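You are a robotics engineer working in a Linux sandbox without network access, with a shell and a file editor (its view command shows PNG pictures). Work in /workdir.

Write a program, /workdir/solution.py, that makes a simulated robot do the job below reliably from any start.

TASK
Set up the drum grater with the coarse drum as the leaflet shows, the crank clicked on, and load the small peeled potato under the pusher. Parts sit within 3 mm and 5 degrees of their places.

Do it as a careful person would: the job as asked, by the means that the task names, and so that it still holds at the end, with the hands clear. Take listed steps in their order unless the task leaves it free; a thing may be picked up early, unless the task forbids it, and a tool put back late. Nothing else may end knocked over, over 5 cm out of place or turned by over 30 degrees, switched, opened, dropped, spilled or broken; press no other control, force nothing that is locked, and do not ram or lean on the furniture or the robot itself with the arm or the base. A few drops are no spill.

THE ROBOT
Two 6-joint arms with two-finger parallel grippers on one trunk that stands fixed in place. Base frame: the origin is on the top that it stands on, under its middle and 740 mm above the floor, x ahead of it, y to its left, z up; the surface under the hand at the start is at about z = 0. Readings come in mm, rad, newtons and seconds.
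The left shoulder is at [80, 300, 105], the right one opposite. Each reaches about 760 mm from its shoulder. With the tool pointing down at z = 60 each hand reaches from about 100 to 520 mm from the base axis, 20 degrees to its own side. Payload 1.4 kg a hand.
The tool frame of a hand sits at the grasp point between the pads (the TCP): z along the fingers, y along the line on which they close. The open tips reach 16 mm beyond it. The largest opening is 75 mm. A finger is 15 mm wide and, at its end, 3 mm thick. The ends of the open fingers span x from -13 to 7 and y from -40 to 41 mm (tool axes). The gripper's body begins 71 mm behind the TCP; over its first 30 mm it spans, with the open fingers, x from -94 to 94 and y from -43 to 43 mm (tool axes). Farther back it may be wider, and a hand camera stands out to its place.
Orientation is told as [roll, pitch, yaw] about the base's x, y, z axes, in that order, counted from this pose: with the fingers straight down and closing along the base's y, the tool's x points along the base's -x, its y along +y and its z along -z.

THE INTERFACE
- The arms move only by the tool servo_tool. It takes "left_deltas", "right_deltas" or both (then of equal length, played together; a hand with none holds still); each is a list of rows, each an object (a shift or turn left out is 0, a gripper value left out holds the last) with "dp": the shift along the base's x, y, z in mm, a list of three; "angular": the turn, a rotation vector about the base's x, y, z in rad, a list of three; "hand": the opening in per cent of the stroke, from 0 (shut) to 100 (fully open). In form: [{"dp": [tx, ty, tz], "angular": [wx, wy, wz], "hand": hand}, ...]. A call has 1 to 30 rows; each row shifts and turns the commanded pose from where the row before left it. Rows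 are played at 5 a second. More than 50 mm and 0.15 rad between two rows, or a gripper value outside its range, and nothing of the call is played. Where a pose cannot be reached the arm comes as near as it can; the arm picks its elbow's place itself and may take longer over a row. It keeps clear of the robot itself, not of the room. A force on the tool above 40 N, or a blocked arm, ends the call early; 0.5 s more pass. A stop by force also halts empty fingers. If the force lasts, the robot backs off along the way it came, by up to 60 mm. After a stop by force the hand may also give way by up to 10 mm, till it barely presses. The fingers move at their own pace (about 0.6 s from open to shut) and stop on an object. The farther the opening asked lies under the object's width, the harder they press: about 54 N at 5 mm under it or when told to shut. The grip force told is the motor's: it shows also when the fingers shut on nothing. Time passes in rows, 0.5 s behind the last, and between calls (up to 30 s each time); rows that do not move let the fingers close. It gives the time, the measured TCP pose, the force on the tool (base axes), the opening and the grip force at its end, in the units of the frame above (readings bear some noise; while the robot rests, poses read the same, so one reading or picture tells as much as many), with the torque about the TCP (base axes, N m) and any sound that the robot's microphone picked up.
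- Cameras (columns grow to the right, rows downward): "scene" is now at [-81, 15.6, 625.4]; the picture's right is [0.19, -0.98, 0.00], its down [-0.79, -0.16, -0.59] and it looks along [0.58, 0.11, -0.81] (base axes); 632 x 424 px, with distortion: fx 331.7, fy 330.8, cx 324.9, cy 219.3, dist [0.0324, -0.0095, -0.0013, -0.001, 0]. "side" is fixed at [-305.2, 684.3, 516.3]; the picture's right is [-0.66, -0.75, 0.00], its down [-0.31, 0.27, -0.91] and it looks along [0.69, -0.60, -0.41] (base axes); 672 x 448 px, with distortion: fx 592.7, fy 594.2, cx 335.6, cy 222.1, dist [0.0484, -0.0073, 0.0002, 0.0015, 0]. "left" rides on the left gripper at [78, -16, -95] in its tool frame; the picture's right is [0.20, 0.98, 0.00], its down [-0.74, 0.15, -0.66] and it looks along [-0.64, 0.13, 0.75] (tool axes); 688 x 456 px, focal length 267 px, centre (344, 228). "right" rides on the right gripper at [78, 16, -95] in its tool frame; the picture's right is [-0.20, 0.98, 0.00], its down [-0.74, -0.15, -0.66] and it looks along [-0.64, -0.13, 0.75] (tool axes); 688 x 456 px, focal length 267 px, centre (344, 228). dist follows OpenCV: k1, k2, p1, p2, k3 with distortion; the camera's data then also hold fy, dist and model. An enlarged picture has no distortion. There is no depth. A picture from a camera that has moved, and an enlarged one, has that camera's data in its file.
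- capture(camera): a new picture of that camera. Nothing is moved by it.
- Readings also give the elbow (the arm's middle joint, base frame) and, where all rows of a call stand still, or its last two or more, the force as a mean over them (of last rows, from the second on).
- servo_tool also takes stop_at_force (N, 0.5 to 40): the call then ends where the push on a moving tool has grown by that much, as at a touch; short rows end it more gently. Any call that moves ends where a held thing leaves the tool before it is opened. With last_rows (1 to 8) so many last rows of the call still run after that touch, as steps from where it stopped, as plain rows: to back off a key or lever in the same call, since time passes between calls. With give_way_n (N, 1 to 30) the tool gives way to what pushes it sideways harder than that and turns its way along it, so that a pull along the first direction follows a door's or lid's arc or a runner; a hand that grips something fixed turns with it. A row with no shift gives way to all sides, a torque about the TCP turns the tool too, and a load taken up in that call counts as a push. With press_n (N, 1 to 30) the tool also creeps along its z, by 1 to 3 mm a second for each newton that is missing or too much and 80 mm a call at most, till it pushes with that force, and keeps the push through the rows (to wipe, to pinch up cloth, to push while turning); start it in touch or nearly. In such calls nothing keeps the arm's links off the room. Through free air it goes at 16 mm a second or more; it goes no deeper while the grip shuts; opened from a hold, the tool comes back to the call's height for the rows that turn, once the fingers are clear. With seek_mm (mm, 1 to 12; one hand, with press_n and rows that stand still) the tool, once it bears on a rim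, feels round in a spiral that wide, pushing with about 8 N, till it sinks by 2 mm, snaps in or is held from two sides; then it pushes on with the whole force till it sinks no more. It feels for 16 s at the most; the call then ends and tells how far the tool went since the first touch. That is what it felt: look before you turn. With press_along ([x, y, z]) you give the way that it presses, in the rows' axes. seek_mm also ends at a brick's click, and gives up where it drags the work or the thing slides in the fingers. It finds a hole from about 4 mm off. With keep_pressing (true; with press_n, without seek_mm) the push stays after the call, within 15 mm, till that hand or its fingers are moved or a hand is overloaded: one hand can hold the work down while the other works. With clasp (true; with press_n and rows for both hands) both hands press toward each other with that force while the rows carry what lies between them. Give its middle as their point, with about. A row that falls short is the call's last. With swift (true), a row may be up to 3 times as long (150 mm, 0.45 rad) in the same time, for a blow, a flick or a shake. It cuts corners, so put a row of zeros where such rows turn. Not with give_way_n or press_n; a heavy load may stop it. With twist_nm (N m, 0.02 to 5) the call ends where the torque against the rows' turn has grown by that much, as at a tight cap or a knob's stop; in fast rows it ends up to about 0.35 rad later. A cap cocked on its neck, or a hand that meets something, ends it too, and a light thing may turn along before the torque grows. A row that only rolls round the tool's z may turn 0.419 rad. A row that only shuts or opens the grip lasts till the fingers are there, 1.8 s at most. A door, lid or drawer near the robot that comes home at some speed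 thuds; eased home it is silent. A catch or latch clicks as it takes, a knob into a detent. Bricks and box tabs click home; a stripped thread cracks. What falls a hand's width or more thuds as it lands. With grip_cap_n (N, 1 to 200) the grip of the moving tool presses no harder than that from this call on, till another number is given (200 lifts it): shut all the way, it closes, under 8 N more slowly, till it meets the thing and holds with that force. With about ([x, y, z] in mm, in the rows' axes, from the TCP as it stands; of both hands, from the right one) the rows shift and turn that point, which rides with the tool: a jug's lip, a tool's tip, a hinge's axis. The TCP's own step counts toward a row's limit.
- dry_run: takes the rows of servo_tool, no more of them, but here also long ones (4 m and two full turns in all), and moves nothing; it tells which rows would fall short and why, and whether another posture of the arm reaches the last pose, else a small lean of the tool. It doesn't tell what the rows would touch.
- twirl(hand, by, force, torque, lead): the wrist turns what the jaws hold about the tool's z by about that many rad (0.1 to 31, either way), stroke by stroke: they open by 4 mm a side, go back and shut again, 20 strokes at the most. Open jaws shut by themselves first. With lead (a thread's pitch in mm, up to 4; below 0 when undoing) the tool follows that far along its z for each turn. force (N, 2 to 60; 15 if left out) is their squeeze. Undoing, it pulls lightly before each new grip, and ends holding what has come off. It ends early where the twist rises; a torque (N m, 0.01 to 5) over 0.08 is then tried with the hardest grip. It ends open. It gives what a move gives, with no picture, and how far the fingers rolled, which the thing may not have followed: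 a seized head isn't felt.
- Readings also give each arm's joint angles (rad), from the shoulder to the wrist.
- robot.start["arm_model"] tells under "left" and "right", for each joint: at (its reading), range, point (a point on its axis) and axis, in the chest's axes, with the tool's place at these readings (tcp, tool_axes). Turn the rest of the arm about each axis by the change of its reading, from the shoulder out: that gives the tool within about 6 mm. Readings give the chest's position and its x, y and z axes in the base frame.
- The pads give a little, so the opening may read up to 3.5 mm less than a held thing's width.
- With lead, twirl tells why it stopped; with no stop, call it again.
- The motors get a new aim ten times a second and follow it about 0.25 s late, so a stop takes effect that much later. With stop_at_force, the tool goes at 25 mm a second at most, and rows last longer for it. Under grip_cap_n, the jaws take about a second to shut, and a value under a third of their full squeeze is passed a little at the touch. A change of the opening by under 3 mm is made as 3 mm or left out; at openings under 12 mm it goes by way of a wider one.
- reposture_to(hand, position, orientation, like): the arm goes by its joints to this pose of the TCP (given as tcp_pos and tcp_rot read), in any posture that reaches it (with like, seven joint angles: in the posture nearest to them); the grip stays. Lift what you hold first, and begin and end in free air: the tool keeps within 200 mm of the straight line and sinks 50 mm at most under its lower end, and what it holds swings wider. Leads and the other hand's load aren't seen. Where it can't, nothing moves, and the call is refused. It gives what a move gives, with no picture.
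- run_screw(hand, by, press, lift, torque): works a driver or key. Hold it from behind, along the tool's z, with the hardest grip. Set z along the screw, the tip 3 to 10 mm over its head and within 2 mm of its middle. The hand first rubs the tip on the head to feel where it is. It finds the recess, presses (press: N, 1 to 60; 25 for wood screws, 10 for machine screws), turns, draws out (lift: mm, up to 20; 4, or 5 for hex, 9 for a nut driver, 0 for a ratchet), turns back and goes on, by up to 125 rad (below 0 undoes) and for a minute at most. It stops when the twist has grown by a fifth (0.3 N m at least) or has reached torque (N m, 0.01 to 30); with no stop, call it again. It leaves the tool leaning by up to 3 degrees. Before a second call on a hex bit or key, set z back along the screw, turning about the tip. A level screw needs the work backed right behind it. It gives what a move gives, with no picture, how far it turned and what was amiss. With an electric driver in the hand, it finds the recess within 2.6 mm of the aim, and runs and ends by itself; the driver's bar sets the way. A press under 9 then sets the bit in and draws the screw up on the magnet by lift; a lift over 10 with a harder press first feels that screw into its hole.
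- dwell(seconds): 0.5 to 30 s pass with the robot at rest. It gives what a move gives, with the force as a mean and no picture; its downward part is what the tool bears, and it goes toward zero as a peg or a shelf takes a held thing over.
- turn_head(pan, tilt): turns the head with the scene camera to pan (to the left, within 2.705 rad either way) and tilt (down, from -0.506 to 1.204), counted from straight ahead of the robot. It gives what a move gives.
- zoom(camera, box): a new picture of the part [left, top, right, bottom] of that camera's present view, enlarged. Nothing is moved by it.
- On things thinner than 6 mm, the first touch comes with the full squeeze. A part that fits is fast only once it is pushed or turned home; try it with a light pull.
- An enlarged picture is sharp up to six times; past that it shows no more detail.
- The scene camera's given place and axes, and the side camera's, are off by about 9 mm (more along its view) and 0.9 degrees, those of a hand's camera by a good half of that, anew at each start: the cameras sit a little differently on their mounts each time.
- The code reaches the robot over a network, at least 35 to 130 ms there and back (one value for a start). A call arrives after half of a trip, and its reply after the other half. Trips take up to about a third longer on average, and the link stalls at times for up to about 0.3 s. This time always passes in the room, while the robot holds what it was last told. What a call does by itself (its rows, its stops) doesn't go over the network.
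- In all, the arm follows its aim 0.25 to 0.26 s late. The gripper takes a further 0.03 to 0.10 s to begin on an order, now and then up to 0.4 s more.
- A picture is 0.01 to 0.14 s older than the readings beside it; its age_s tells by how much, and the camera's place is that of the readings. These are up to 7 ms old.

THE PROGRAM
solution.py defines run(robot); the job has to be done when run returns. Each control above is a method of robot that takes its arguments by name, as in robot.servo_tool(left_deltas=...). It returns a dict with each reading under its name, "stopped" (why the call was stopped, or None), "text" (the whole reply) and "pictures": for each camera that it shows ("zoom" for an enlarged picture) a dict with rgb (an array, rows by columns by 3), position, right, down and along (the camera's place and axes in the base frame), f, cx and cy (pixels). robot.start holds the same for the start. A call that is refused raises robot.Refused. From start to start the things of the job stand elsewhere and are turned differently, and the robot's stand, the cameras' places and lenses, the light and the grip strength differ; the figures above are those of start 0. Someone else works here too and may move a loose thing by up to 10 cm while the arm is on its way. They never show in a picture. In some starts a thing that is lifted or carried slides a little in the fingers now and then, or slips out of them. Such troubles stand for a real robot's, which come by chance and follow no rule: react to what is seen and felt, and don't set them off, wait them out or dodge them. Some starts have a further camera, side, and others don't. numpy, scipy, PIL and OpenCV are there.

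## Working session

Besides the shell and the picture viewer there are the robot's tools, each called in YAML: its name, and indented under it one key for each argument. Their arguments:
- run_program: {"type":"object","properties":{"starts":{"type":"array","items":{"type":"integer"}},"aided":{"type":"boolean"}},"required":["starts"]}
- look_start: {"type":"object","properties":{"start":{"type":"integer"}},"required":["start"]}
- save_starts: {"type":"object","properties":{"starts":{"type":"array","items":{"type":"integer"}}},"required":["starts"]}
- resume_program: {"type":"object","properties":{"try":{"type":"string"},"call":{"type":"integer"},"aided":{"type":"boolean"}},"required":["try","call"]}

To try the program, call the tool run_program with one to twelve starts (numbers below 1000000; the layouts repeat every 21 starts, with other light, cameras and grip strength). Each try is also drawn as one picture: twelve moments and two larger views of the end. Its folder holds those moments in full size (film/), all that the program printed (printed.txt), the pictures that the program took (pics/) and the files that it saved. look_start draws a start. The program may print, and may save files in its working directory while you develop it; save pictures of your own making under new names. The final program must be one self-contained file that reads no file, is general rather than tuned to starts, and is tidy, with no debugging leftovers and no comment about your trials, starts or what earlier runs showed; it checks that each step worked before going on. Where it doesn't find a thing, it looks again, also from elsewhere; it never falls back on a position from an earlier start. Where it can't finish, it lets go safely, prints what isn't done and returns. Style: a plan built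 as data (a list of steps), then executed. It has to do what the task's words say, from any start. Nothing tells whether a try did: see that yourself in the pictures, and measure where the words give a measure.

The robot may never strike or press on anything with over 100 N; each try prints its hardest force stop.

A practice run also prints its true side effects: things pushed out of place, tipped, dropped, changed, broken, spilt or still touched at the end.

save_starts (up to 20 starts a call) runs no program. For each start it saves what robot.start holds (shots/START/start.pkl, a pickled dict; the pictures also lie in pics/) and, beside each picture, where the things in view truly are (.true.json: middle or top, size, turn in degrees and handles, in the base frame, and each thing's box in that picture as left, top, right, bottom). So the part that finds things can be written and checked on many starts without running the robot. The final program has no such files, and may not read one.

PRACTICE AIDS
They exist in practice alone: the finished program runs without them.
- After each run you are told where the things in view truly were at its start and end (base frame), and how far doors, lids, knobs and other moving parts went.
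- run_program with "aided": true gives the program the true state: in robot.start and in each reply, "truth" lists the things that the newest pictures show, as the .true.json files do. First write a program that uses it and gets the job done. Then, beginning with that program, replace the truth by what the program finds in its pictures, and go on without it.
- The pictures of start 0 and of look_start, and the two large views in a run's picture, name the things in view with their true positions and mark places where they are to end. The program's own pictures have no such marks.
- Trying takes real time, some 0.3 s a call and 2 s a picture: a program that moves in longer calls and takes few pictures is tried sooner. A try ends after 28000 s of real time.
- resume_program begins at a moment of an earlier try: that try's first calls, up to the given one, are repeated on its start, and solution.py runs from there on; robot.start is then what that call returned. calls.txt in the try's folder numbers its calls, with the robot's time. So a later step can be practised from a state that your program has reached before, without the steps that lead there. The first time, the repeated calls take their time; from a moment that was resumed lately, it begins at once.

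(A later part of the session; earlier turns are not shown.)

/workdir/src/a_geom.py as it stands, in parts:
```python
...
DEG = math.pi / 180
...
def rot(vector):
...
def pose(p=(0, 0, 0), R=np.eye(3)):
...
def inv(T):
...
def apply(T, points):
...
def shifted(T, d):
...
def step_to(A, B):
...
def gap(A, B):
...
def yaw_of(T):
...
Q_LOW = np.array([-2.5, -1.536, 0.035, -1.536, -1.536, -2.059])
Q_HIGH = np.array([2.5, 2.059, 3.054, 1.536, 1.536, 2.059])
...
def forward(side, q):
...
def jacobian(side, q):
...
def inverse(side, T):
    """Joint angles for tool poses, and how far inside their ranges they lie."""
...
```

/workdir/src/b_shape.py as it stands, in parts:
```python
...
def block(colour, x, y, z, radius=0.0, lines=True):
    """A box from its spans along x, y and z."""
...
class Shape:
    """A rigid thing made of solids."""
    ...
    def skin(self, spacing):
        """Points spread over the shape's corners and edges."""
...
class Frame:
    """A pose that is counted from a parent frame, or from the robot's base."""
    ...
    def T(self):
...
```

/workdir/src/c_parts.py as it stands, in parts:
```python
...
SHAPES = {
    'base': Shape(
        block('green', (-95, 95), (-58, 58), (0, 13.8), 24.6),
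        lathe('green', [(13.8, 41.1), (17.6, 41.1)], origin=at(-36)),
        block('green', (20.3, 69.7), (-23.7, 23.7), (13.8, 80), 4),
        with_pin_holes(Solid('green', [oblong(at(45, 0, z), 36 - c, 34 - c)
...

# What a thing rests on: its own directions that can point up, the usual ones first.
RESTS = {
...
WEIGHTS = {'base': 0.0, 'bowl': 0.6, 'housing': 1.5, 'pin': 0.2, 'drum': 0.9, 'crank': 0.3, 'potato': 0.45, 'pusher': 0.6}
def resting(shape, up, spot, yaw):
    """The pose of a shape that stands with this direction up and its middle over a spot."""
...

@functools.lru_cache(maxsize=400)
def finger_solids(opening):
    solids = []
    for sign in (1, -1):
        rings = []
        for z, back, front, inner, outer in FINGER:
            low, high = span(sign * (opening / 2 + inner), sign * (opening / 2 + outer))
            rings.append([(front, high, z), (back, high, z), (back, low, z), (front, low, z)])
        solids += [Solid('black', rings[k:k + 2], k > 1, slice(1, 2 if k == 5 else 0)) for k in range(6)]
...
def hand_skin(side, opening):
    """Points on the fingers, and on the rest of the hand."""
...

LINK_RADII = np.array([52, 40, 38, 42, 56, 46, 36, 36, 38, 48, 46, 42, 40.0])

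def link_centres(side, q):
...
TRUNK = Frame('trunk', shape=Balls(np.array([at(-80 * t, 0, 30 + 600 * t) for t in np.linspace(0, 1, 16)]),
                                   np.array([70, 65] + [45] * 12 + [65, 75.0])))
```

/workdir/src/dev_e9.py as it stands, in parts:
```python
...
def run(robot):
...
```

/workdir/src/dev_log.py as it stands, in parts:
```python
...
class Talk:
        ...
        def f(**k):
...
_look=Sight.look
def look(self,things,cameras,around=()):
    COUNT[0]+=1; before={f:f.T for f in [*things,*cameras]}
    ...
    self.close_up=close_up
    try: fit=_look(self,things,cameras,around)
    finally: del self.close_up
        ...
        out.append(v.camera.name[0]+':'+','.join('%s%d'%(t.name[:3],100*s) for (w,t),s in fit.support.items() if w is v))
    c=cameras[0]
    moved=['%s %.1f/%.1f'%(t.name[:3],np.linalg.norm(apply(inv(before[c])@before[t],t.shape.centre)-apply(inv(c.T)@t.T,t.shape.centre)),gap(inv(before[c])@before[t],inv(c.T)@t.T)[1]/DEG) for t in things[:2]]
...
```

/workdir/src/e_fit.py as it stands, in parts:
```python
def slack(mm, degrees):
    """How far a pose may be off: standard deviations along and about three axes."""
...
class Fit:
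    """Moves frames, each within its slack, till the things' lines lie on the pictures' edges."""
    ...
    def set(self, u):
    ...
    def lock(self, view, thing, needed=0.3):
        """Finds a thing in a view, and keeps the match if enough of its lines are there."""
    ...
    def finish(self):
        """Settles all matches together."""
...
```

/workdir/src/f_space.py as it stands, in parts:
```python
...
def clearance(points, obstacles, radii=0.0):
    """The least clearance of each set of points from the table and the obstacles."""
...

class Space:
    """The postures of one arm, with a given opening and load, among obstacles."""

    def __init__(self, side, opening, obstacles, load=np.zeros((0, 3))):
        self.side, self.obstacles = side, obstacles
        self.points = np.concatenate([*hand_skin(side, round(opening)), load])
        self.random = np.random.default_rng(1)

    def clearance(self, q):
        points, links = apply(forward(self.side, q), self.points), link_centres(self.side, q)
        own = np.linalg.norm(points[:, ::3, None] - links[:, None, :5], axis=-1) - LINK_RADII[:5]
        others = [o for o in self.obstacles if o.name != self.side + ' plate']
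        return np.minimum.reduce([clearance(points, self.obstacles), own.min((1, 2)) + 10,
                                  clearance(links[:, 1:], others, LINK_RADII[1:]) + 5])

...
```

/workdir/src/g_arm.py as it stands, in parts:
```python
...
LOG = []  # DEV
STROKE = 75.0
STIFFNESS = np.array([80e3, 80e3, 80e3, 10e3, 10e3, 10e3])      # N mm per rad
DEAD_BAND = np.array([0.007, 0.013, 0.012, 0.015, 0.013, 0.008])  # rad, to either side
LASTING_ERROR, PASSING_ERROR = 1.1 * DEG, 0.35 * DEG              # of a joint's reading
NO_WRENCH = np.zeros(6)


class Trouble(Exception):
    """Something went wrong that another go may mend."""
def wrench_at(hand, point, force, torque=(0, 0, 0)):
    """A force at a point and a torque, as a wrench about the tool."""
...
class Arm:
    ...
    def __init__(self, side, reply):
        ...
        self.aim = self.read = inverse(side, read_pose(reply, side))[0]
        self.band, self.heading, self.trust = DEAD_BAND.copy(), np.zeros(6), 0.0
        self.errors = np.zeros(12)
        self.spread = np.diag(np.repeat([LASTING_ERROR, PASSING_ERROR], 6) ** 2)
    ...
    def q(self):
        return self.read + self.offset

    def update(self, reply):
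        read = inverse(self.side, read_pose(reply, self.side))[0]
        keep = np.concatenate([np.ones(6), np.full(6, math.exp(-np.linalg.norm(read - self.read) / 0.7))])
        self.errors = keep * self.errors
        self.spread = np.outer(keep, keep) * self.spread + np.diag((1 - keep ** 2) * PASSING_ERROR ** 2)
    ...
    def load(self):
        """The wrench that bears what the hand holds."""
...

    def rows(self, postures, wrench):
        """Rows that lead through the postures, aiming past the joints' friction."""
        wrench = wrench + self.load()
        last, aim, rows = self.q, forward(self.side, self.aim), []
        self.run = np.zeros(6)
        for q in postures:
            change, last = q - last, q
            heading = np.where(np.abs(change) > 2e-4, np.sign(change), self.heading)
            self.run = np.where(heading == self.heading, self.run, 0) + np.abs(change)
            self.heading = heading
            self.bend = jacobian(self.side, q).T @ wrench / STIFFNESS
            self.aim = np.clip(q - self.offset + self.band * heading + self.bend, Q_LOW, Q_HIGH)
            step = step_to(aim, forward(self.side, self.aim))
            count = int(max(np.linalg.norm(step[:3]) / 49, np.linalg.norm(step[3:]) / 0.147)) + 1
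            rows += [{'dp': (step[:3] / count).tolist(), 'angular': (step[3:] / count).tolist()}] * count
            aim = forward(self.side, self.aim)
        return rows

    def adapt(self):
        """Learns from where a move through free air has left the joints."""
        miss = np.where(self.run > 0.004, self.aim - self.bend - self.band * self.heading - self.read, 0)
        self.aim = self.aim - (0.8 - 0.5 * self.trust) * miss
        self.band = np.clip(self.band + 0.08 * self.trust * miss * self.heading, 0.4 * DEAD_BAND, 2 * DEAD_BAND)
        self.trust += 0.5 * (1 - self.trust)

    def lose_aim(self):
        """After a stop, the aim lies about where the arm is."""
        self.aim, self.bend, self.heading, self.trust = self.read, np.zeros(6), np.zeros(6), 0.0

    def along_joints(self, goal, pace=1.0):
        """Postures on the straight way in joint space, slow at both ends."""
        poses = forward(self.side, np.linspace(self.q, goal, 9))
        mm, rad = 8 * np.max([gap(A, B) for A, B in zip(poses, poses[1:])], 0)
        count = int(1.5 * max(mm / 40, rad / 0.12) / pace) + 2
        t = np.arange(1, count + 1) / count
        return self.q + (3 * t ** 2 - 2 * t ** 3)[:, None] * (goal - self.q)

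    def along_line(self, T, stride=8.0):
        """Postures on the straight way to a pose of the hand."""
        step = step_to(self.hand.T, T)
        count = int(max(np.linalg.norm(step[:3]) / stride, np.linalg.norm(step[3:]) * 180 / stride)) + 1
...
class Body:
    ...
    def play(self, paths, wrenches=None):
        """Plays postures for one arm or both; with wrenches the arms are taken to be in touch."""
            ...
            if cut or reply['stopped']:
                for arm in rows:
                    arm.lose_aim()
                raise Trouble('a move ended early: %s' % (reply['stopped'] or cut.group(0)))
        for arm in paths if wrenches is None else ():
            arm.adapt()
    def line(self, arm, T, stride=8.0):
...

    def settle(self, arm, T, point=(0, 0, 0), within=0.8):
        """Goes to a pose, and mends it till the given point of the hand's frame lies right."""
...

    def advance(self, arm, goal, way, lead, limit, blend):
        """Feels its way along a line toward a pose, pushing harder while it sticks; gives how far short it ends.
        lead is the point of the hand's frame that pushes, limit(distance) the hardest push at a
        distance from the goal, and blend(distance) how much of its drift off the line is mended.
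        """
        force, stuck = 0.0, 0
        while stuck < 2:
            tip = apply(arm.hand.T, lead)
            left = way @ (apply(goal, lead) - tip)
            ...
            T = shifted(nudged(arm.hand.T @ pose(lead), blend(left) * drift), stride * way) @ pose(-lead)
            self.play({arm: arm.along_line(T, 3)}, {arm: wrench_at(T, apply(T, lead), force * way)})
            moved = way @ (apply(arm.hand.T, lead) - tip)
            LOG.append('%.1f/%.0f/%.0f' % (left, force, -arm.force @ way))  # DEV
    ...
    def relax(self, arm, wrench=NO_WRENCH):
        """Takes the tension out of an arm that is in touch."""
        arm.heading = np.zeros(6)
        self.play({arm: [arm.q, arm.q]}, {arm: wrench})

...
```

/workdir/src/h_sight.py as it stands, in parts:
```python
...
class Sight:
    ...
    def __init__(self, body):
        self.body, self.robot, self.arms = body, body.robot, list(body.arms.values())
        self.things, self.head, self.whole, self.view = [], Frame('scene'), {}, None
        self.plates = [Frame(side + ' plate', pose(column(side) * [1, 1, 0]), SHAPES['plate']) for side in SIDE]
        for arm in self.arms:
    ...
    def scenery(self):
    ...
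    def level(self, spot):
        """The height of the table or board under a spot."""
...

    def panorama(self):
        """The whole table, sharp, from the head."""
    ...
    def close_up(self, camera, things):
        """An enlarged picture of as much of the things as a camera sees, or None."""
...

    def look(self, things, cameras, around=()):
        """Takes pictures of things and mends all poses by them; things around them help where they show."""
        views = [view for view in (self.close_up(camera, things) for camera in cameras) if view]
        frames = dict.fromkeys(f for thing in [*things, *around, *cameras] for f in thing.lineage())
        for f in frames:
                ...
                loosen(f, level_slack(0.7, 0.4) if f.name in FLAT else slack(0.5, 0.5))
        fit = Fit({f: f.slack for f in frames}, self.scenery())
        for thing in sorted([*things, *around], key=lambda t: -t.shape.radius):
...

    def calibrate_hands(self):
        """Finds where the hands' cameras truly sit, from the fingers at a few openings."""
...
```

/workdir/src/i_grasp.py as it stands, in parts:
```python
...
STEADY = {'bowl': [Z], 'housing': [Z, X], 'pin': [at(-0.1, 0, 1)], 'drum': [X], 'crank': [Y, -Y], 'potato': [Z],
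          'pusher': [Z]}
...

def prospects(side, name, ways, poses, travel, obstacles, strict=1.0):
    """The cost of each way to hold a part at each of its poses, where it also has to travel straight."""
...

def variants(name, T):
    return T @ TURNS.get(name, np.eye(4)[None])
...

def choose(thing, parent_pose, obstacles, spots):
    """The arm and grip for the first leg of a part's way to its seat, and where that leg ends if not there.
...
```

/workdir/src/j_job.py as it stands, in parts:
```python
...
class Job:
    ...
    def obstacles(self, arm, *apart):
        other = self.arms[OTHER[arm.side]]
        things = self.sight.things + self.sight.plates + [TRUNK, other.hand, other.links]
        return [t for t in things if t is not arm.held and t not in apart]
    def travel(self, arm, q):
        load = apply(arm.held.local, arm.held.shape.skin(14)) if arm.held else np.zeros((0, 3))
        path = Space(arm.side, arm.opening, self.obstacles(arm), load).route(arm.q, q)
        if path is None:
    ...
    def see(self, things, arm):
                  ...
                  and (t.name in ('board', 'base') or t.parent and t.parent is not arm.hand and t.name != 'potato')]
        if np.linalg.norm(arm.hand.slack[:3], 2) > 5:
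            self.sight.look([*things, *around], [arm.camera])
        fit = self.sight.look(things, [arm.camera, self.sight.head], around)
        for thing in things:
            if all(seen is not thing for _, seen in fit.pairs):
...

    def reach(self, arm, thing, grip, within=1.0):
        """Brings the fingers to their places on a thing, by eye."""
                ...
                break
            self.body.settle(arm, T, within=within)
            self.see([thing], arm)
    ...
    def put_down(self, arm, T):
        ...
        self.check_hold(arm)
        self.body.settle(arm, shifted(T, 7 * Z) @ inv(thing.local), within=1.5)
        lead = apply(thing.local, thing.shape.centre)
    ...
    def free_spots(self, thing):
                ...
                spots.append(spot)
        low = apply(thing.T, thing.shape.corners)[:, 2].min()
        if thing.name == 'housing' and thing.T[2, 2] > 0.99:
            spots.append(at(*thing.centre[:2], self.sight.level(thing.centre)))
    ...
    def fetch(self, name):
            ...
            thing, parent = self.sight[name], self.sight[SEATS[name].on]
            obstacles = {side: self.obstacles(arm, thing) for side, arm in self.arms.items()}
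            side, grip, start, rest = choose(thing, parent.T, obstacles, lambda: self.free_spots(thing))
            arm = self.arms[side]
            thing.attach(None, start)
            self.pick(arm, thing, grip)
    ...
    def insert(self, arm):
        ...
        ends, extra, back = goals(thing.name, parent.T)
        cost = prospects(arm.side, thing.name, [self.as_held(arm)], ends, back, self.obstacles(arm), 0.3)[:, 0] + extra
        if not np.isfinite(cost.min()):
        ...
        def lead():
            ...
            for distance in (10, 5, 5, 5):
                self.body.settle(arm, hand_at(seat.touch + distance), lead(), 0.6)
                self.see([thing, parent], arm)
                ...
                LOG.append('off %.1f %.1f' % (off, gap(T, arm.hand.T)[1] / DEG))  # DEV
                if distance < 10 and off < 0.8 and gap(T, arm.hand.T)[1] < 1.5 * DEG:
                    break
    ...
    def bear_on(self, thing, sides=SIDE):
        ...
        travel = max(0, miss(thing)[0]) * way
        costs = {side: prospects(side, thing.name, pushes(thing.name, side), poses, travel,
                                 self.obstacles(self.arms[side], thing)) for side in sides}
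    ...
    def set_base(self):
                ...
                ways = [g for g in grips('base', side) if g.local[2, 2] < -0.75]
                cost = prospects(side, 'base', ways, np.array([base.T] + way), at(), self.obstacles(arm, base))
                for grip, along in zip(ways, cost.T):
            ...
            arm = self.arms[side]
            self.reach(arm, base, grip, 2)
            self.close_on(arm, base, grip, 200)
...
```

```bash
cd /workdir; python - <<'E'
def sub(p,a,b,n=1):
    s=open(p).read(); assert s.count(a)>=1,(p,a); open(p,'w').write(s.replace(a,b) if n==0 else s.replace(a,b,n))
p='src/g_arm.py'
sub(p,"""STIFFNESS = np.array([80e3, 80e3, 80e3, 10e3, 10e3, 10e3])      # N mm per rad
DEAD_BAND = np.array([0.007, 0.013, 0.012, 0.015, 0.013, 0.008])  # rad, to either side
LASTING_ERROR, PASSING_ERROR = 1.1 * DEG, 0.35 * DEG              # of a joint's reading
""","""STIFFNESS = np.array([80, 80, 80, 10, 10, 10]) * 1e3      # N mm per rad
DEAD_BAND = np.array([5.5, 15.5, 15, 16, 14, 10]) * 1e-3  # rad: how far a joint stops short of its aim
SCATTER = np.array([1.9, 2.8, 3.7, 3.4, 2.9, 2.4]) * 1e-3  # rad: how much that varies from move to move
BACKLASH = np.array([2.7, 0, 0, 0, 0, 0]) * 1e-3          # rad, to either side, where gravity does not take it up
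LASTING_ERROR, PASSING_ERROR = 1.1 * DEG, 0.35 * DEG      # of a joint's reading
""")
sub(p,"""        self.band, self.heading, self.trust = DEAD_BAND.copy(), np.zeros(6), 0.0
""","""        self.heading, self.lash, self.shy = np.zeros(6), np.zeros(6), 0.0
        self.lag = np.column_stack([np.zeros(6), DEAD_BAND])
        self.lag_spread = np.tile(np.diag([0.004, 0.002]) ** 2, (6, 1, 1))
""")
sub(p,"        return self.read + self.offset\n","        return self.read + self.offset + self.lash\n")
sub(p,"""        keep = np.concatenate([np.ones(6), np.full(6, math.exp(-np.linalg.norm(read - self.read) / 0.7))])
""","""        self.moved = read - self.read
        self.lash = np.clip(self.lash - self.moved, -BACKLASH, BACKLASH)
        self.lag_spread[:, 0, 0] += 0.003 ** 2 * np.linalg.norm(self.moved)
        keep = np.concatenate([np.ones(6), np.full(6, math.exp(-np.linalg.norm(self.moved) / 0.7))])
""")
s=open(p).read()
a=s.index("    def rows(self, postures, wrench):"); b=s.index("    def along_joints(")
s=s[:a]+'''    def rows(self, postures, wrench):
        """Rows that lead through the postures, aiming past the joints' friction."""
        wrench = wrench + self.load()
        last, aim, rows = self.q, forward(self.side, self.aim), []
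        moving = np.ptp([last, *postures], axis=0) > 0.0012
        self.heading, self.run = np.zeros(6), np.zeros(6)
        for q in postures:
            change, last = q - last, q
            heading = moving * np.where(np.abs(change) > 2e-4, np.sign(change), self.heading)
            self.run = np.where(heading == self.heading, self.run, 0) + np.abs(change)
            self.heading, self.bend = heading, jacobian(self.side, q).T @ wrench / STIFFNESS
            past = self.lag[:, 0] + np.where(heading, (self.lag[:, 1] + BACKLASH) * heading, -self.lash)
            self.aim = np.clip(q - self.offset + past + self.bend, Q_LOW, Q_HIGH)
            step = step_to(aim, forward(self.side, self.aim))
            count = int(max(np.linalg.norm(step[:3]) / 49, np.linalg.norm(step[3:]) / 0.147)) + 1
            rows += [{'dp': (step[:3] / count).tolist(), 'angular': (step[3:] / count).tolist()}] * count
            aim = forward(self.side, self.aim)
        return rows

    def adapt(self):
        """Learns each joint's sag and dead band from where a move through free air has left it."""
        for j, heading in enumerate(self.heading):
            h, spread = np.array([1, heading]), self.lag_spread[j]
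            surprise = self.aim[j] - self.bend[j] - self.read[j] - h @ self.lag[j]
            if surprise * heading > 0 or self.run[j] > 0.002 < self.moved[j] * heading or self.run[j] > 0.02:
                gain = spread @ h / (h @ spread @ h + SCATTER[j] ** 2)
                self.lag[j] += gain * surprise
                self.lag_spread[j] = spread - np.outer(gain, h @ spread) + np.eye(2) * 0.0003 ** 2

    def lose_aim(self):
        """After a stop, the aim lies about where the arm is."""
        self.aim, self.lag[:, 0] = self.read, 0
        self.lag_spread[:, 0, 0] += 0.01 ** 2

    def mended(self, T, point, weights):
        """A posture nearer to a pose by as few joints as will do, since each joint that moves adds scatter."""
        here = self.hand.T @ pose(point)
        J = jacobian(self.side, self.q)
        J[:3] += np.cross(J[3:].T, here[:3, 3] - self.hand.T[:3, 3]).T
        J, miss, choices = weights @ J, weights @ step_to(here, T @ pose(point)), []
        for used in itertools.product((0, 1), repeat=6):
            change = np.linalg.lstsq(J * used, miss, rcond=None)[0]
            scatter = 0.5 * ((J * used * SCATTER) ** 2).sum()
            choices.append((((J @ change - miss) ** 2).sum() + scatter + 300 * change @ change, used, change))
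        return self.q + min(choices, key=lambda choice: choice[:2])[2]

'''+s[b:]
a=s.index("    def settle(self"); b=s.index("    def advance(self")
s=s[:a]+'''    def settle(self, arm, T, point=(0, 0, 0), way=(0, 0, 0)):
        """Goes to a pose, and mends it till a point of the hand's frame lies right, above all across a way."""
        weights = np.diag([1, 1, 1, 45, 45, 45.0])
        weights[:3, :3] -= 0.65 * np.outer(way, way)
        if gap(arm.hand.T, T)[0] > 5:
            self.line(arm, T, 5)
        for _ in range(6):
            q = arm.mended(T, point, weights)
            LOG.append('(%.1f)' % np.linalg.norm(weights @ step_to(arm.hand.T @ pose(point), T @ pose(point))))  # DEV
            if np.abs(q - arm.q).max() < 0.0012:
                break
            self.play({arm: [q]})

'''+s[b:]
s=s.replace("""        arm.heading = np.zeros(6)
        self.play({arm: [arm.q, arm.q]}, {arm: wrench})""","""        self.play({arm: [arm.q, arm.q]}, {arm: wrench})""")
s=s.replace("""                for arm in rows:
                    arm.lose_aim()
""","""                for arm in rows:
                    arm.lose_aim()
                    arm.shy += 12 * ("robot's body" in reply['text'])
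""")
s=s.replace('''    def advance(self, arm, goal, way, lead, limit, blend):''','''    def advance(self, arm, goal, way, lead, limit, blend, backer=None):''')
s=s.replace('''distance from the goal, and blend(distance) how much of its drift off the line is mended.
        """
        force, stuck = 0.0, 0
''','''distance from the goal, and blend(distance) how much of its drift off the line is mended.
        A backer is an arm that bears on the work from the other side and pushes back.
        """
        force, stuck, stand = 0.0, 0, backer and backer.q
''')
s=s.replace('''            self.play({arm: arm.along_line(T, 3)}, {arm: wrench_at(T, apply(T, lead), force * way)})
''','''            paths, wrenches = {arm: arm.along_line(T, 3)}, {arm: wrench_at(T, apply(T, lead), force * way)}
            if backer:
                paths[backer] = [stand]
                wrenches[backer] = wrench_at(backer.hand.T, apply(T, lead), -(force + BACKING) * way)
            self.play(paths, wrenches)
''')
s=s.replace("NO_WRENCH = np.zeros(6)\n","NO_WRENCH = np.zeros(6)\nBACKING = 3.0                                             # N: how much harder than the push a backer pushes\n")
open(p,'w').write(s)

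p='src/f_space.py'
sub(p,'''class Space:
    """The postures of one arm, with a given opening and load, among obstacles."""

    def __init__(self, side, opening, obstacles, load=np.zeros((0, 3))):
        self.side, self.obstacles = side, obstacles
''','''def own_clearance(points, links):
    """The least clearance of each set of a hand's points from the arm's own shoulder and upper arm."""
    return (np.linalg.norm(points[:, :, None] - links[:, None, :5], axis=-1) - LINK_RADII[:5]).min((1, 2))


class Space:
    """The postures of one arm, with a given opening and load, among obstacles."""

    def __init__(self, side, opening, obstacles, load, shy):
        self.side, self.obstacles, self.shy = side, obstacles, shy
''')
sub(p,'''        own = np.linalg.norm(points[:, ::3, None] - links[:, None, :5], axis=-1) - LINK_RADII[:5]
''','')
sub(p,"own.min((1, 2)) + 10,","own_clearance(points[:, ::2], links) - self.shy - 5,")

p='src/c_parts.py'
sub(p,"# What a thing rests on:","""# The wooden cradles on which parts are laid out, in the level frame under the part's near end.
CRADLES = {'pin': Shape(block('wood', (20, 61), (-13.5, 13.5), (10, 26))),
           'drum': Shape(block('wood', (24, 72), (-31, 31), (10, 27)))}

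# What a thing rests on:""")
sub(p,'''LINK_RADII =''','''@functools.lru_cache(maxsize=400)
def finger_skin(opening):
    """Close points on the front halves of the fingers."""
    solids = finger_solids(opening)
    return Shape(*solids[2:6], *solids[8:]).skin(5)


LINK_RADII =''')

p='src/i_grasp.py'
s=open(p).read()
a=s.index("def prospects("); b=s.index("def variants(")
s=s[:a]+'''def prospects(arm, name, ways, poses, travel, obstacles, strict=1.0):
    """The cost of each way to hold a part at each of its poses, where it also has to travel straight."""
    H = poses[:, None] @ np.array([way.local for way in ways])
    stops = np.array([H, H @ np.array([pose(-way.back * Z) for way in ways]), shifted(H, travel)])
    q, room = inverse(arm.side, stops)
    room = room.min(0)
    lever = poses[:, None, :3, :3] @ np.array([SHAPES[name].centre - way.point for way in ways])[..., None]
    twist = WEIGHTS[name] * np.abs((np.cross(lever[..., 0], Z) * H[..., :3, 1]).sum(-1))
    cost = np.where(room > 0.07 * strict, 0.15 / np.maximum(room, 0.01) + twist / 40, np.inf)
    cost += np.array([way.cost for way in ways])
    others = [o for o in obstacles if o.name != arm.side + ' plate']
    for opening, width in {(way.opening, way.width) for way in ways}:
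        alike = np.array([(way.opening, way.width) == (opening, width) for way in ways])
        fingers, rest = hand_skin(arm.side, int(opening))
        fingers, shut = fingers - 1.5 * Z, finger_skin(int(width)) - 1.5 * Z
        for k, points, least in ((0, rest, 6), (0, fingers, 2), (0, shut, 2), (0, None, 8), (1, rest, 6),
                                 (1, fingers, 3), (1, None, 8), (2, rest, 6), (2, None, 8)):
            open_ = np.isfinite(cost) & alike
            if not open_.any():
                break
            if points is None:
                links = link_centres(arm.side, q[k][open_])
                own = own_clearance(apply(stops[k][open_], np.vstack([fingers[::4], rest])), links) - arm.shy
                clear = np.minimum(clearance(links[:, 1:], others, LINK_RADII[1:]), own - 8)
            else:
                clear = clearance(apply(stops[k][open_], points), obstacles)
            cost[open_] += np.where(clear > least * strict, 0.8 * least / np.maximum(clear, 0.1), np.inf)
    return cost


'''+s[b:]
a=s.index("def choose(")
s=s[:a]+'''def rest_poses(name, spots):
    """The poses in which a part can be set down at these spots, each with some of its variants."""
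    return np.array([variants(name, resting(SHAPES[name], up, spot, yaw * DEG))[::3] for spot in spots
                     for up in STEADY[name] for yaw in range(0, 360, 20 if name != 'bowl' else 360)])


def choose(thing, parent_pose, obstacles, spots):
    """The arm and grip for the first leg of a part's way to its seat, and where that leg ends if not there.

    obstacles holds what each arm has to keep clear of. Where no grip suits both ends, the part is
    set down on the way, twice at the most.
    """
    name, arms = thing.name, list(obstacles)
    ways = {arm: grips(name, arm.side) for arm in arms}
    starts, (ends, extra, back) = variants(name, thing.T), goals(name, parent_pose)
    first = {a: prospects(a, name, ways[a], starts, LIFT * Z, obstacles[a]) for a in arms}
    last = {a: (prospects(a, name, ways[a], ends, back, obstacles[a]) + extra[:, None]).min(0) for a in arms}
    onward, via = dict(last), {}
    if min((first[a] + last[a]).min() for a in arms) > 2 * REGRASP:
        rests = rest_poses(name, spots())
        between = {a: prospects(a, name, ways[a], rests.reshape(-1, 4, 4), LIFT * Z, obstacles[a])
                   .reshape(*rests.shape[:2], -1) for a in arms if len(rests)}
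        for _ in range(2 if between else 0):
            after = np.min([(between[a] + onward[a]).min((1, 2)) for a in arms], 0) + REGRASP
            via = {a: (between[a] + after[:, None, None]).reshape(-1, len(ways[a])) for a in arms}
            onward = {a: np.minimum(last[a], via[a].min(0)) for a in arms}
    arm = min(arms, key=lambda a: (first[a] + onward[a]).min())
    total = first[arm] + onward[arm]
    if not np.isfinite(total.min()):
        raise Trouble('no hand can bring the %s to its place' % name)
    start, k = np.unravel_index(total.argmin(), total.shape)
    rest = None if last[arm][k] <= onward[arm][k] else rests.reshape(-1, 4, 4)[via[arm][:, k].argmin()]
    LOG.append(np.round((first[arm].min(), first[arm][start, k], onward[arm][k]), 1))  # DEV
    return arm, ways[arm][k], starts[start], rest
'''
open(p,'w').write(s)

p='src/h_sight.py'
s=open(p).read()
a=s.index("        fit = Fit({f: f.slack for f in frames}, self.scenery())"); b=s.index("    def calibrate_hands")
s=s[:a]+'''        best = None
        for order in itertools.permutations(views):
            fit = Fit({f: f.slack for f in frames}, self.scenery())
            for view in order:
                for thing in sorted([*things, *around], key=lambda t: -t.shape.radius):
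                    fit.lock(view, thing, 0.33)
            fit.finish()
            worth = sum(fit.support[view, thing] * (1 if thing in things else 0.3) for view, thing in fit.pairs)
            if best is None or worth - 0.004 * fit.u @ fit.u > best[0]:
                best = worth - 0.004 * fit.u @ fit.u, fit, fit.u
            is_clear = all(s > 0.4 for (_, thing), s in fit.support.items() if thing in things) and fit.u @ fit.u < 40
            fit.set(0 * fit.u)
            if is_clear:
                break
        _, fit, u = best
        fit.set(u)
        self.keep(fit)
        return fit

'''+s[b:]
s=s.replace('''        self.things, self.head, self.whole, self.view = [], Frame('scene'), {}, None
''','''        self.things, self.head, self.whole, self.view, self.cradles = [], Frame('scene'), {}, None, {}
''')
s=s.replace('''    def panorama(self):''','''    def note_cradle(self, thing):
        """A part that lies as it was laid out has its cradle under it."""
        rise = thing.T[2, 0]
        if thing.name in CRADLES and self.level(thing.centre) and (0.2 < rise < 0.5 or thing.name == 'drum' and rise < 0.1):
            self.cradles[thing.name] = Frame('cradle', pose(thing.T[:3, 3] * (1, 1, 0), rot(yaw_of(thing.T) * Z)),
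                                             CRADLES[thing.name])

    def panorama(self):''')
open(p,'w').write(s)

p='src/j_job.py'
s=open(p).read()
s=s.replace("things = self.sight.things + self.sight.plates + [TRUNK, other.hand, other.links]","things = [*self.sight.things, *self.sight.plates, *self.sight.cradles.values(), TRUNK, other.hand, other.links]")
s=s.replace("self.obstacles(arm), load).route","self.obstacles(arm), load, arm.shy).route")
s=s.replace('''        if np.linalg.norm(arm.hand.slack[:3], 2) > 5:
            self.sight.look([*things, *around], [arm.camera])
        fit = self.sight.look(things, [arm.camera, self.sight.head], around)
''','''        if np.linalg.norm(arm.hand.slack[:3], 2) > 5:
            self.sight.look(things, [self.sight.head, arm.camera], around, wide=True)
        fit = self.sight.look(things, [self.sight.head, arm.camera], around)
''')
s=s.replace('''    def reach(self, arm, thing, grip, within=1.0):''','''    def reach(self, arm, thing, grip, within=1.6):''')
s=s.replace("self.body.settle(arm, T, within=within)","self.body.settle(arm, T)")
s=s.replace("self.body.settle(arm, shifted(T, 7 * Z) @ inv(thing.local), within=1.5)","self.body.line(arm, shifted(T, 7 * Z) @ inv(thing.local), 5)")
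s=s.replace("        low = apply(thing.T, thing.shape.corners)[:, 2].min()\n","")
s=s.replace('''            obstacles = {side: self.obstacles(arm, thing) for side, arm in self.arms.items()}
            side, grip, start, rest = choose(thing, parent.T, obstacles, lambda: self.free_spots(thing))
            arm = self.arms[side]
''','''            self.sight.note_cradle(thing)
            obstacles = {arm: self.obstacles(arm, thing) for arm in self.arms.values()}
            arm, grip, start, rest = choose(thing, parent.T, obstacles, lambda: self.free_spots(thing))
''')
s=s.replace("prospects(arm.side, thing.name, [self.as_held","prospects(arm, thing.name, [self.as_held")
s=s.replace("self.body.settle(arm, hand_at(seat.touch + distance), lead(), 0.6)","self.body.settle(arm, hand_at(seat.touch + distance), lead(), parent.T[:3, :3] @ seat.way)")
s=s.replace("if distance < 10 and off < 0.8 and","if distance < 10 and off < 1.0 and")
s=s.replace("costs = {side: prospects(side, thing.name,","costs = {side: prospects(self.arms[side], thing.name,")
s=s.replace("cost = prospects(side, 'base', ways,","cost = prospects(arm, 'base', ways,")
s=s.replace("self.reach(arm, base, grip, 2)","self.reach(arm, base, grip, 2.5)")
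open(p,'w').write(s)
sub('src/h_sight.py','''    def look(self, things, cameras, around=()):
        """Takes pictures of things and mends all poses by them; things around them help where they show."""
        views = [view for view in (self.close_up(camera, things) for camera in cameras) if view]
''','''    def look(self, things, cameras, around=(), wide=False):
        """Takes pictures of things and mends all poses by them; things around them help where they show."""
        views = [self.close_up(c, [*things, *around] if wide and c is not self.head else things) for c in cameras]
        views = [view for view in views if view]
''')
sub('src/dev_log.py',"def look(self,things,cameras,around=()):","def look(self,things,cameras,around=(),wide=False):")
sub('src/dev_log.py',"_look(self,things,cameras,around)","_look(self,things,cameras,around,wide)")
sub('src/dev_log.py',"c=cameras[0]","c=cameras[-1]")
E
tools/b.sh dev_log dev_r1; cat > tools/log.sh <<'E'
#!/bin/sh
# log.sh run start [from-pattern] [width]
sed -n "/${3:-mounts}/,\$p" /workdir/runs/$1_start$2/log.txt | grep -v '^ *[~^]*$' | grep -v '^  File\|^    [a-z~^].*(\|^    try' | cut -c1-${4:-230}
E
chmod +x tools/log.sh
```

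```text
(no output)
```

run_program:
  starts: [0,1]

```text
start 0: the program ran to its end; ended at 270 s after 200 calls; force stops 0; side effects: none; picture: runs/019_start0/film.png
truly, at the start (base frame, mm): drum grater base middle [289.0, 38.0, 52.0], turned 10.0 degrees; small steel bowl middle [406.0, 346.0, 35.0], turned -90.0 degrees; grater housing middle [433.0, -146.0, 88.0], turned -128.0 degrees; locking pin middle [282.0, -155.0, 31.0], turned -79.0 degrees; coarse grating drum middle [303.0, 216.0, 41.0], turned 91.0 degrees; small peeled potato middle [190.0, 336.0, 20.0], turned 83.0 degrees; potato pusher middle [398.0, -300.0, 47.0], turned -83.0 degrees; grater crank middle [315.0, -275.0, 21.0], turned 7.0 degrees; fine grating drum middle [408.0, 216.0, 41.0], turned 91.0 degrees; drum board middle [358.0, 274.0, 12.0], turned -90.0 degrees; housing board middle [361.0, -211.0, 13.0], turned -83.0 degrees; drum grater leaflet middle [602.0, 294.0, 133.0], turned -93.0 degrees; sev press leaflet middle [607.0, -173.0, 133.0], turned -90.0 degrees; orange napkin middle [324.0, 519.0, 17.0], its own corners [[425.0, 587.0, 1.0], [378.0, 512.0, 1.0], [258.0, 430.0, 1.0], [213.0, 533.0, 1.0]], 28% lying open
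truly, at the end (base frame, mm): drum grater base middle [272.0, 32.0, 52.0], turned -91.0 degrees; small steel bowl middle [272.0, 67.0, 38.0], turned -167.0 degrees; grater housing middle [272.0, -12.0, 158.0], turned -91.0 degrees; locking pin middle [282.0, -155.0, 31.0], turned -79.0 degrees; coarse grating drum middle [303.0, 216.0, 41.0], turned 90.0 degrees; small peeled potato middle [190.0, 336.0, 20.0], turned 83.0 degrees; potato pusher middle [398.0, -300.0, 47.0], turned -83.0 degrees; grater crank middle [315.0, -275.0, 21.0], turned 7.0 degrees; housing board middle [361.0, -211.0, 13.0], turned -83.0 degrees; sev press leaflet middle [607.0, -173.0, 133.0], turned -90.0 degrees; fine grating drum middle [408.0, 216.0, 41.0], turned 90.0 degrees
e 2076, in fit
    arm = self.fetch(name)
  File "solution.py", line 1920, in fetch
    self.pick(arm, thing, grip)
    ~~~~~~~~~^^^^^^^^^^^^^^^^^^
  File "solution.py", line 2121, in g
    try: return f(self,*a,**k)
                ~^^^^^^^^^^^^^
  File "solution.py", line 1856, in pick
    self.reach(arm, thing, grip)
    ~~~~~~~~~~^^^^^^^^^^^^^^^^^^
  File "solution.py", line 1848, in reach
    self.see([thing], arm)
    ~~~~~~~~^^^^^^^^^^^^^^
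  File "solution.py", line 1831, in see
    raise Trouble('the %s is not where it was' % thing.name)
<run_path>.Trouble: the pin is not where it was

start 1: the program ran to its end; ended at 254 s after 192 calls; force stops 0; side effects: none; picture: runs/019_start1/film.png
truly, at the start (base frame, mm): drum grater base middle [211.0, -136.0, 52.0], turned -21.0 degrees; small steel bowl middle [356.0, 196.0, 35.0], turned -90.0 degrees; grater housing middle [375.0, -325.0, 88.0], turned -78.0 degrees; locking pin middle [231.0, -310.0, 31.0], turned -88.0 degrees; coarse grating drum middle [253.0, 66.0, 41.0], turned 90.0 degrees; small peeled potato middle [173.0, 69.0, 23.0], turned -172.0 degrees; potato pusher middle [354.0, -474.0, 47.0], turned -118.0 degrees; grater crank middle [244.0, -433.0, 21.0], turned -2.0 degrees; orange napkin middle [274.0, 369.0, 17.0], its own corners [[375.0, 437.0, 1.0], [328.0, 362.0, 1.0], [208.0, 280.0, 1.0], [163.0, 383.0, 1.0]], 28% lying open; drum grater leaflet middle [549.0, 140.0, 133.0], turned -89.0 degrees; drum board middle [308.0, 124.0, 12.0], turned -90.0 degrees; fine grating drum middle [358.0, 66.0, 41.0], turned 90.0 degrees; housing board middle [300.0, -376.0, 13.0], turned -92.0 degrees
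truly, at the end (base frame, mm): drum grater base middle [248.0, -125.0, 52.0], turned -90.0 degrees; small steel bowl middle [249.0, -90.0, 38.0], turned -104.0 degrees; grater housing middle [248.0, -169.0, 158.0], turned -90.0 degrees; locking pin middle [231.0, -310.0, 31.0], turned -88.0 degrees; coarse grating drum middle [253.0, 66.0, 41.0], turned 90.0 degrees; small peeled potato middle [173.0, 69.0, 23.0], turned -172.0 degrees; potato pusher middle [354.0, -474.0, 47.0], turned -118.0 degrees; grater crank middle [244.0, -433.0, 21.0], turned -2.0 degrees; housing board middle [300.0, -376.0, 13.0], turned -92.0 degrees; orange napkin middle [274.0, 369.0, 17.0], its own corners [[375.0, 437.0, 1.0], [328.0, 362.0, 1.0], [208.0, 280.0, 1.0], [163.0, 383.0, 1.0]], 28% lying open
                ~~~~~~~^^^^^^^
  File "solution.py", line 2121, in g
    try: return f(self,*a,**k)
                ~^^^^^^^^^^^^^
  File "solution.py", line 2076, in fit
    arm = self.fetch(name)
  File "solution.py", line 1918, in fetch
    arm, grip, start, rest = choose(thing, parent.T, obstacles, lambda: self.free_spots(thing))
                             ~~~~~~^^^^^^^^^^^^^^^^^^^^^^^^^^^^^^^^^^^^^^^^^^^^^^^^^^^^^^^^^^^^
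  File "solution.py", line 1740, in choose
    raise Trouble('no hand can bring the %s to its place' % name)
<run_path>.Trouble: no hand can bring the pin to its place
```

```bash
cd /workdir; tools/log.sh 019 0 "fit housing" 200 | head -60; R=runs/019_start0; ls $R/*.jpg | tail -4; python tools/mont.py view/a.png 2 0.9 $(ls $R/*.jpg | tail -4)
```

```text
[123 168s 213r] fit housing
  . [1.1 1.1 1.2]
  [123 168s 216r] pick right housing grip([  0.   0. 140.] w54 back71)
    [128 181s 228r] look 15 s:boa42,hou83 r:boa76,hou52 | hou 9.9/2.6
    [130 181s 230r] look 16 s:boa41,hou82 r:boa76,hou57 | hou 0.6/0.1
    . (0.7) (2.0) (0.5)
    [135 185s 234r] look 17 s:boa41,hou84 r:boa75,hou49 | hou 1.2/0.2
    . (3.1) (0.5)
    [139 190s 239r] look 18 s:boa35,hou77 r:boa75,hou65 | hou 8.1/0.3
    . (1.1) (0.5)
    [143 192s 242r] look 19 s:boa34,hou74 r:boa74,hou64 | hou 0.3/0.1
    [147 196s 250r] look 20 s:boa39,hou79 r:boa74,hou62 | hou 0.8/0.3
  [147 196s 250r] insert right
    [151 201s 260r] look 21 s:boa62,boa66,bas55,hou87,bow69 r:hou78 | hou 0.4/0.7 bas 4.7/0.4
    . (1.0) (1.7) (0.6) (0.3)
    [157 206s 267r] look 22 s:boa62,boa65,bas56,hou88,bow70 r:hou79 | hou 0.1/0.0 bas 0.7/0.1
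    . off 0.6 0.4 (1.8) (1.3) (1.0) (1.1) (0.9)
    [163 209s 274r] look 23 s:boa63,boa65,bas59,hou87,bow72 r:hou79 | hou 0.1/0.1 bas 0.3/0.1
    . off 0.3 0.9 35.2/0/-0 28.9/0/-0 22.7/0/-0 17.1/0/-1 11.9/0/-0 7.1/0/3 4.5/0/4 4.5/1/6 4.3/2/7 4.0/3/7 3.6/4/8 3.1/5/10 2.7/7/10 2.4/10/12 1.4/13/16 left -4.9
  [178 225s 299r] let_go right base
  [183 230s 306r] look 24 s:boa64,boa64,bas58,hou89,bow68 r:boa72,hou82 | hou 4.0/2.0 bas 4.2/0.7
  . miss -0.0 1.2 0.2
[185 241s 314r] fit pin
  . [3.1 3.6 2.9]
  [185 241s 314r] pick left pin grip([9. 0. 0.] w18 back48)
    [191 262s 336r] look 25 s:boa42,hou81,pin76 l:boa83,pin27 | pin 5.4/7.6
    . (2.3) (1.8) (1.2) (1.2) (0.8) (1.1)
    [200 270s 343r] look 26 s:boa45,hou79,pin16 l:boa89,pin21 | pin 0.5/0.2
    [200 270s 343r] TROUBLE the pin is not where it was
  [200 270s 343r] TROUBLE the pin is not where it was
[200 270s 343r] Traceback (most recent call last):
<run_path>.Trouble: the pin is not where it was
[200 270s 343r] end
runs/019_start0/v025_left.jpg
runs/019_start0/v025_scene.jpg
runs/019_start0/v026_left.jpg
runs/019_start0/v026_scene.jpg
```

View /workdir/view/a.png

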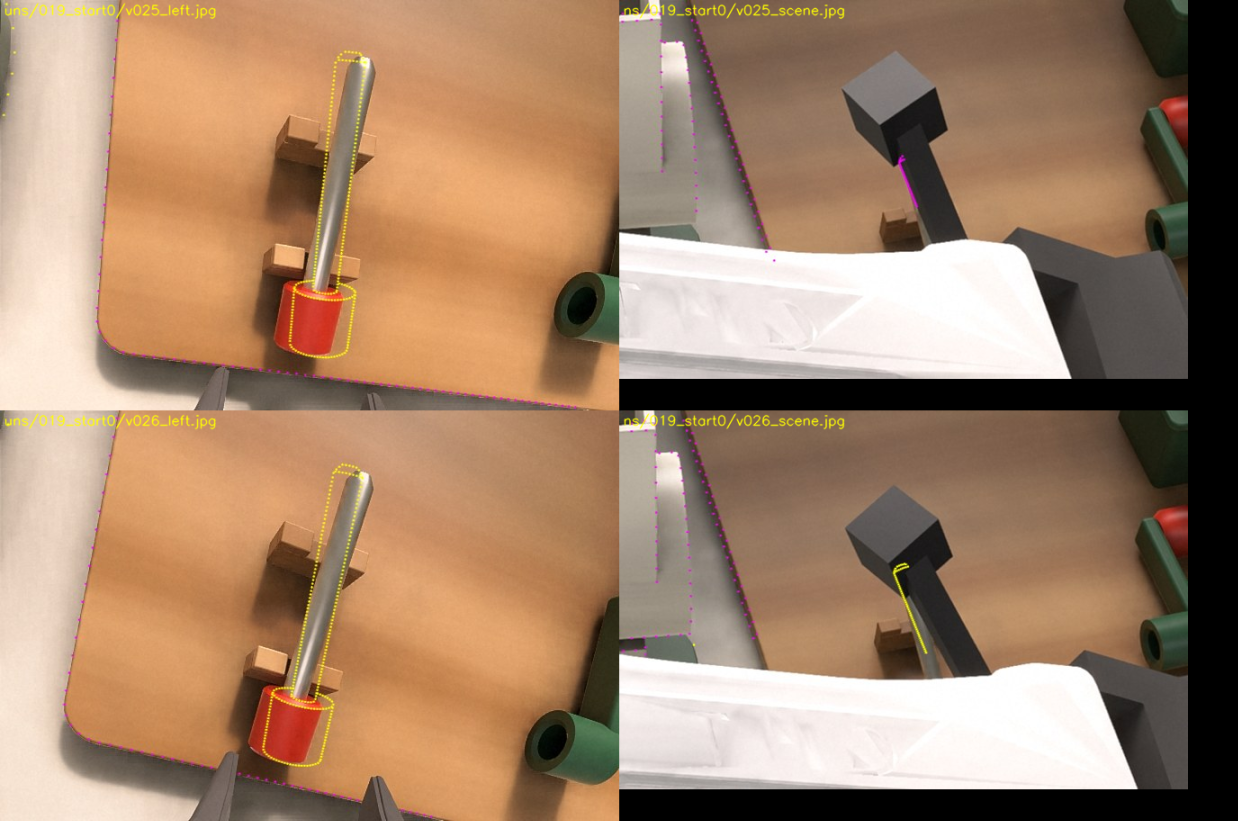

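```bash
cd /workdir; R=runs/019_start0; python tools/mont.py view/a.png 2 1 $R/v015_right.jpg $R/v017_right.jpg $R/v018_right.jpg $R/v018_scene.jpg
```

```text
(no output)
```

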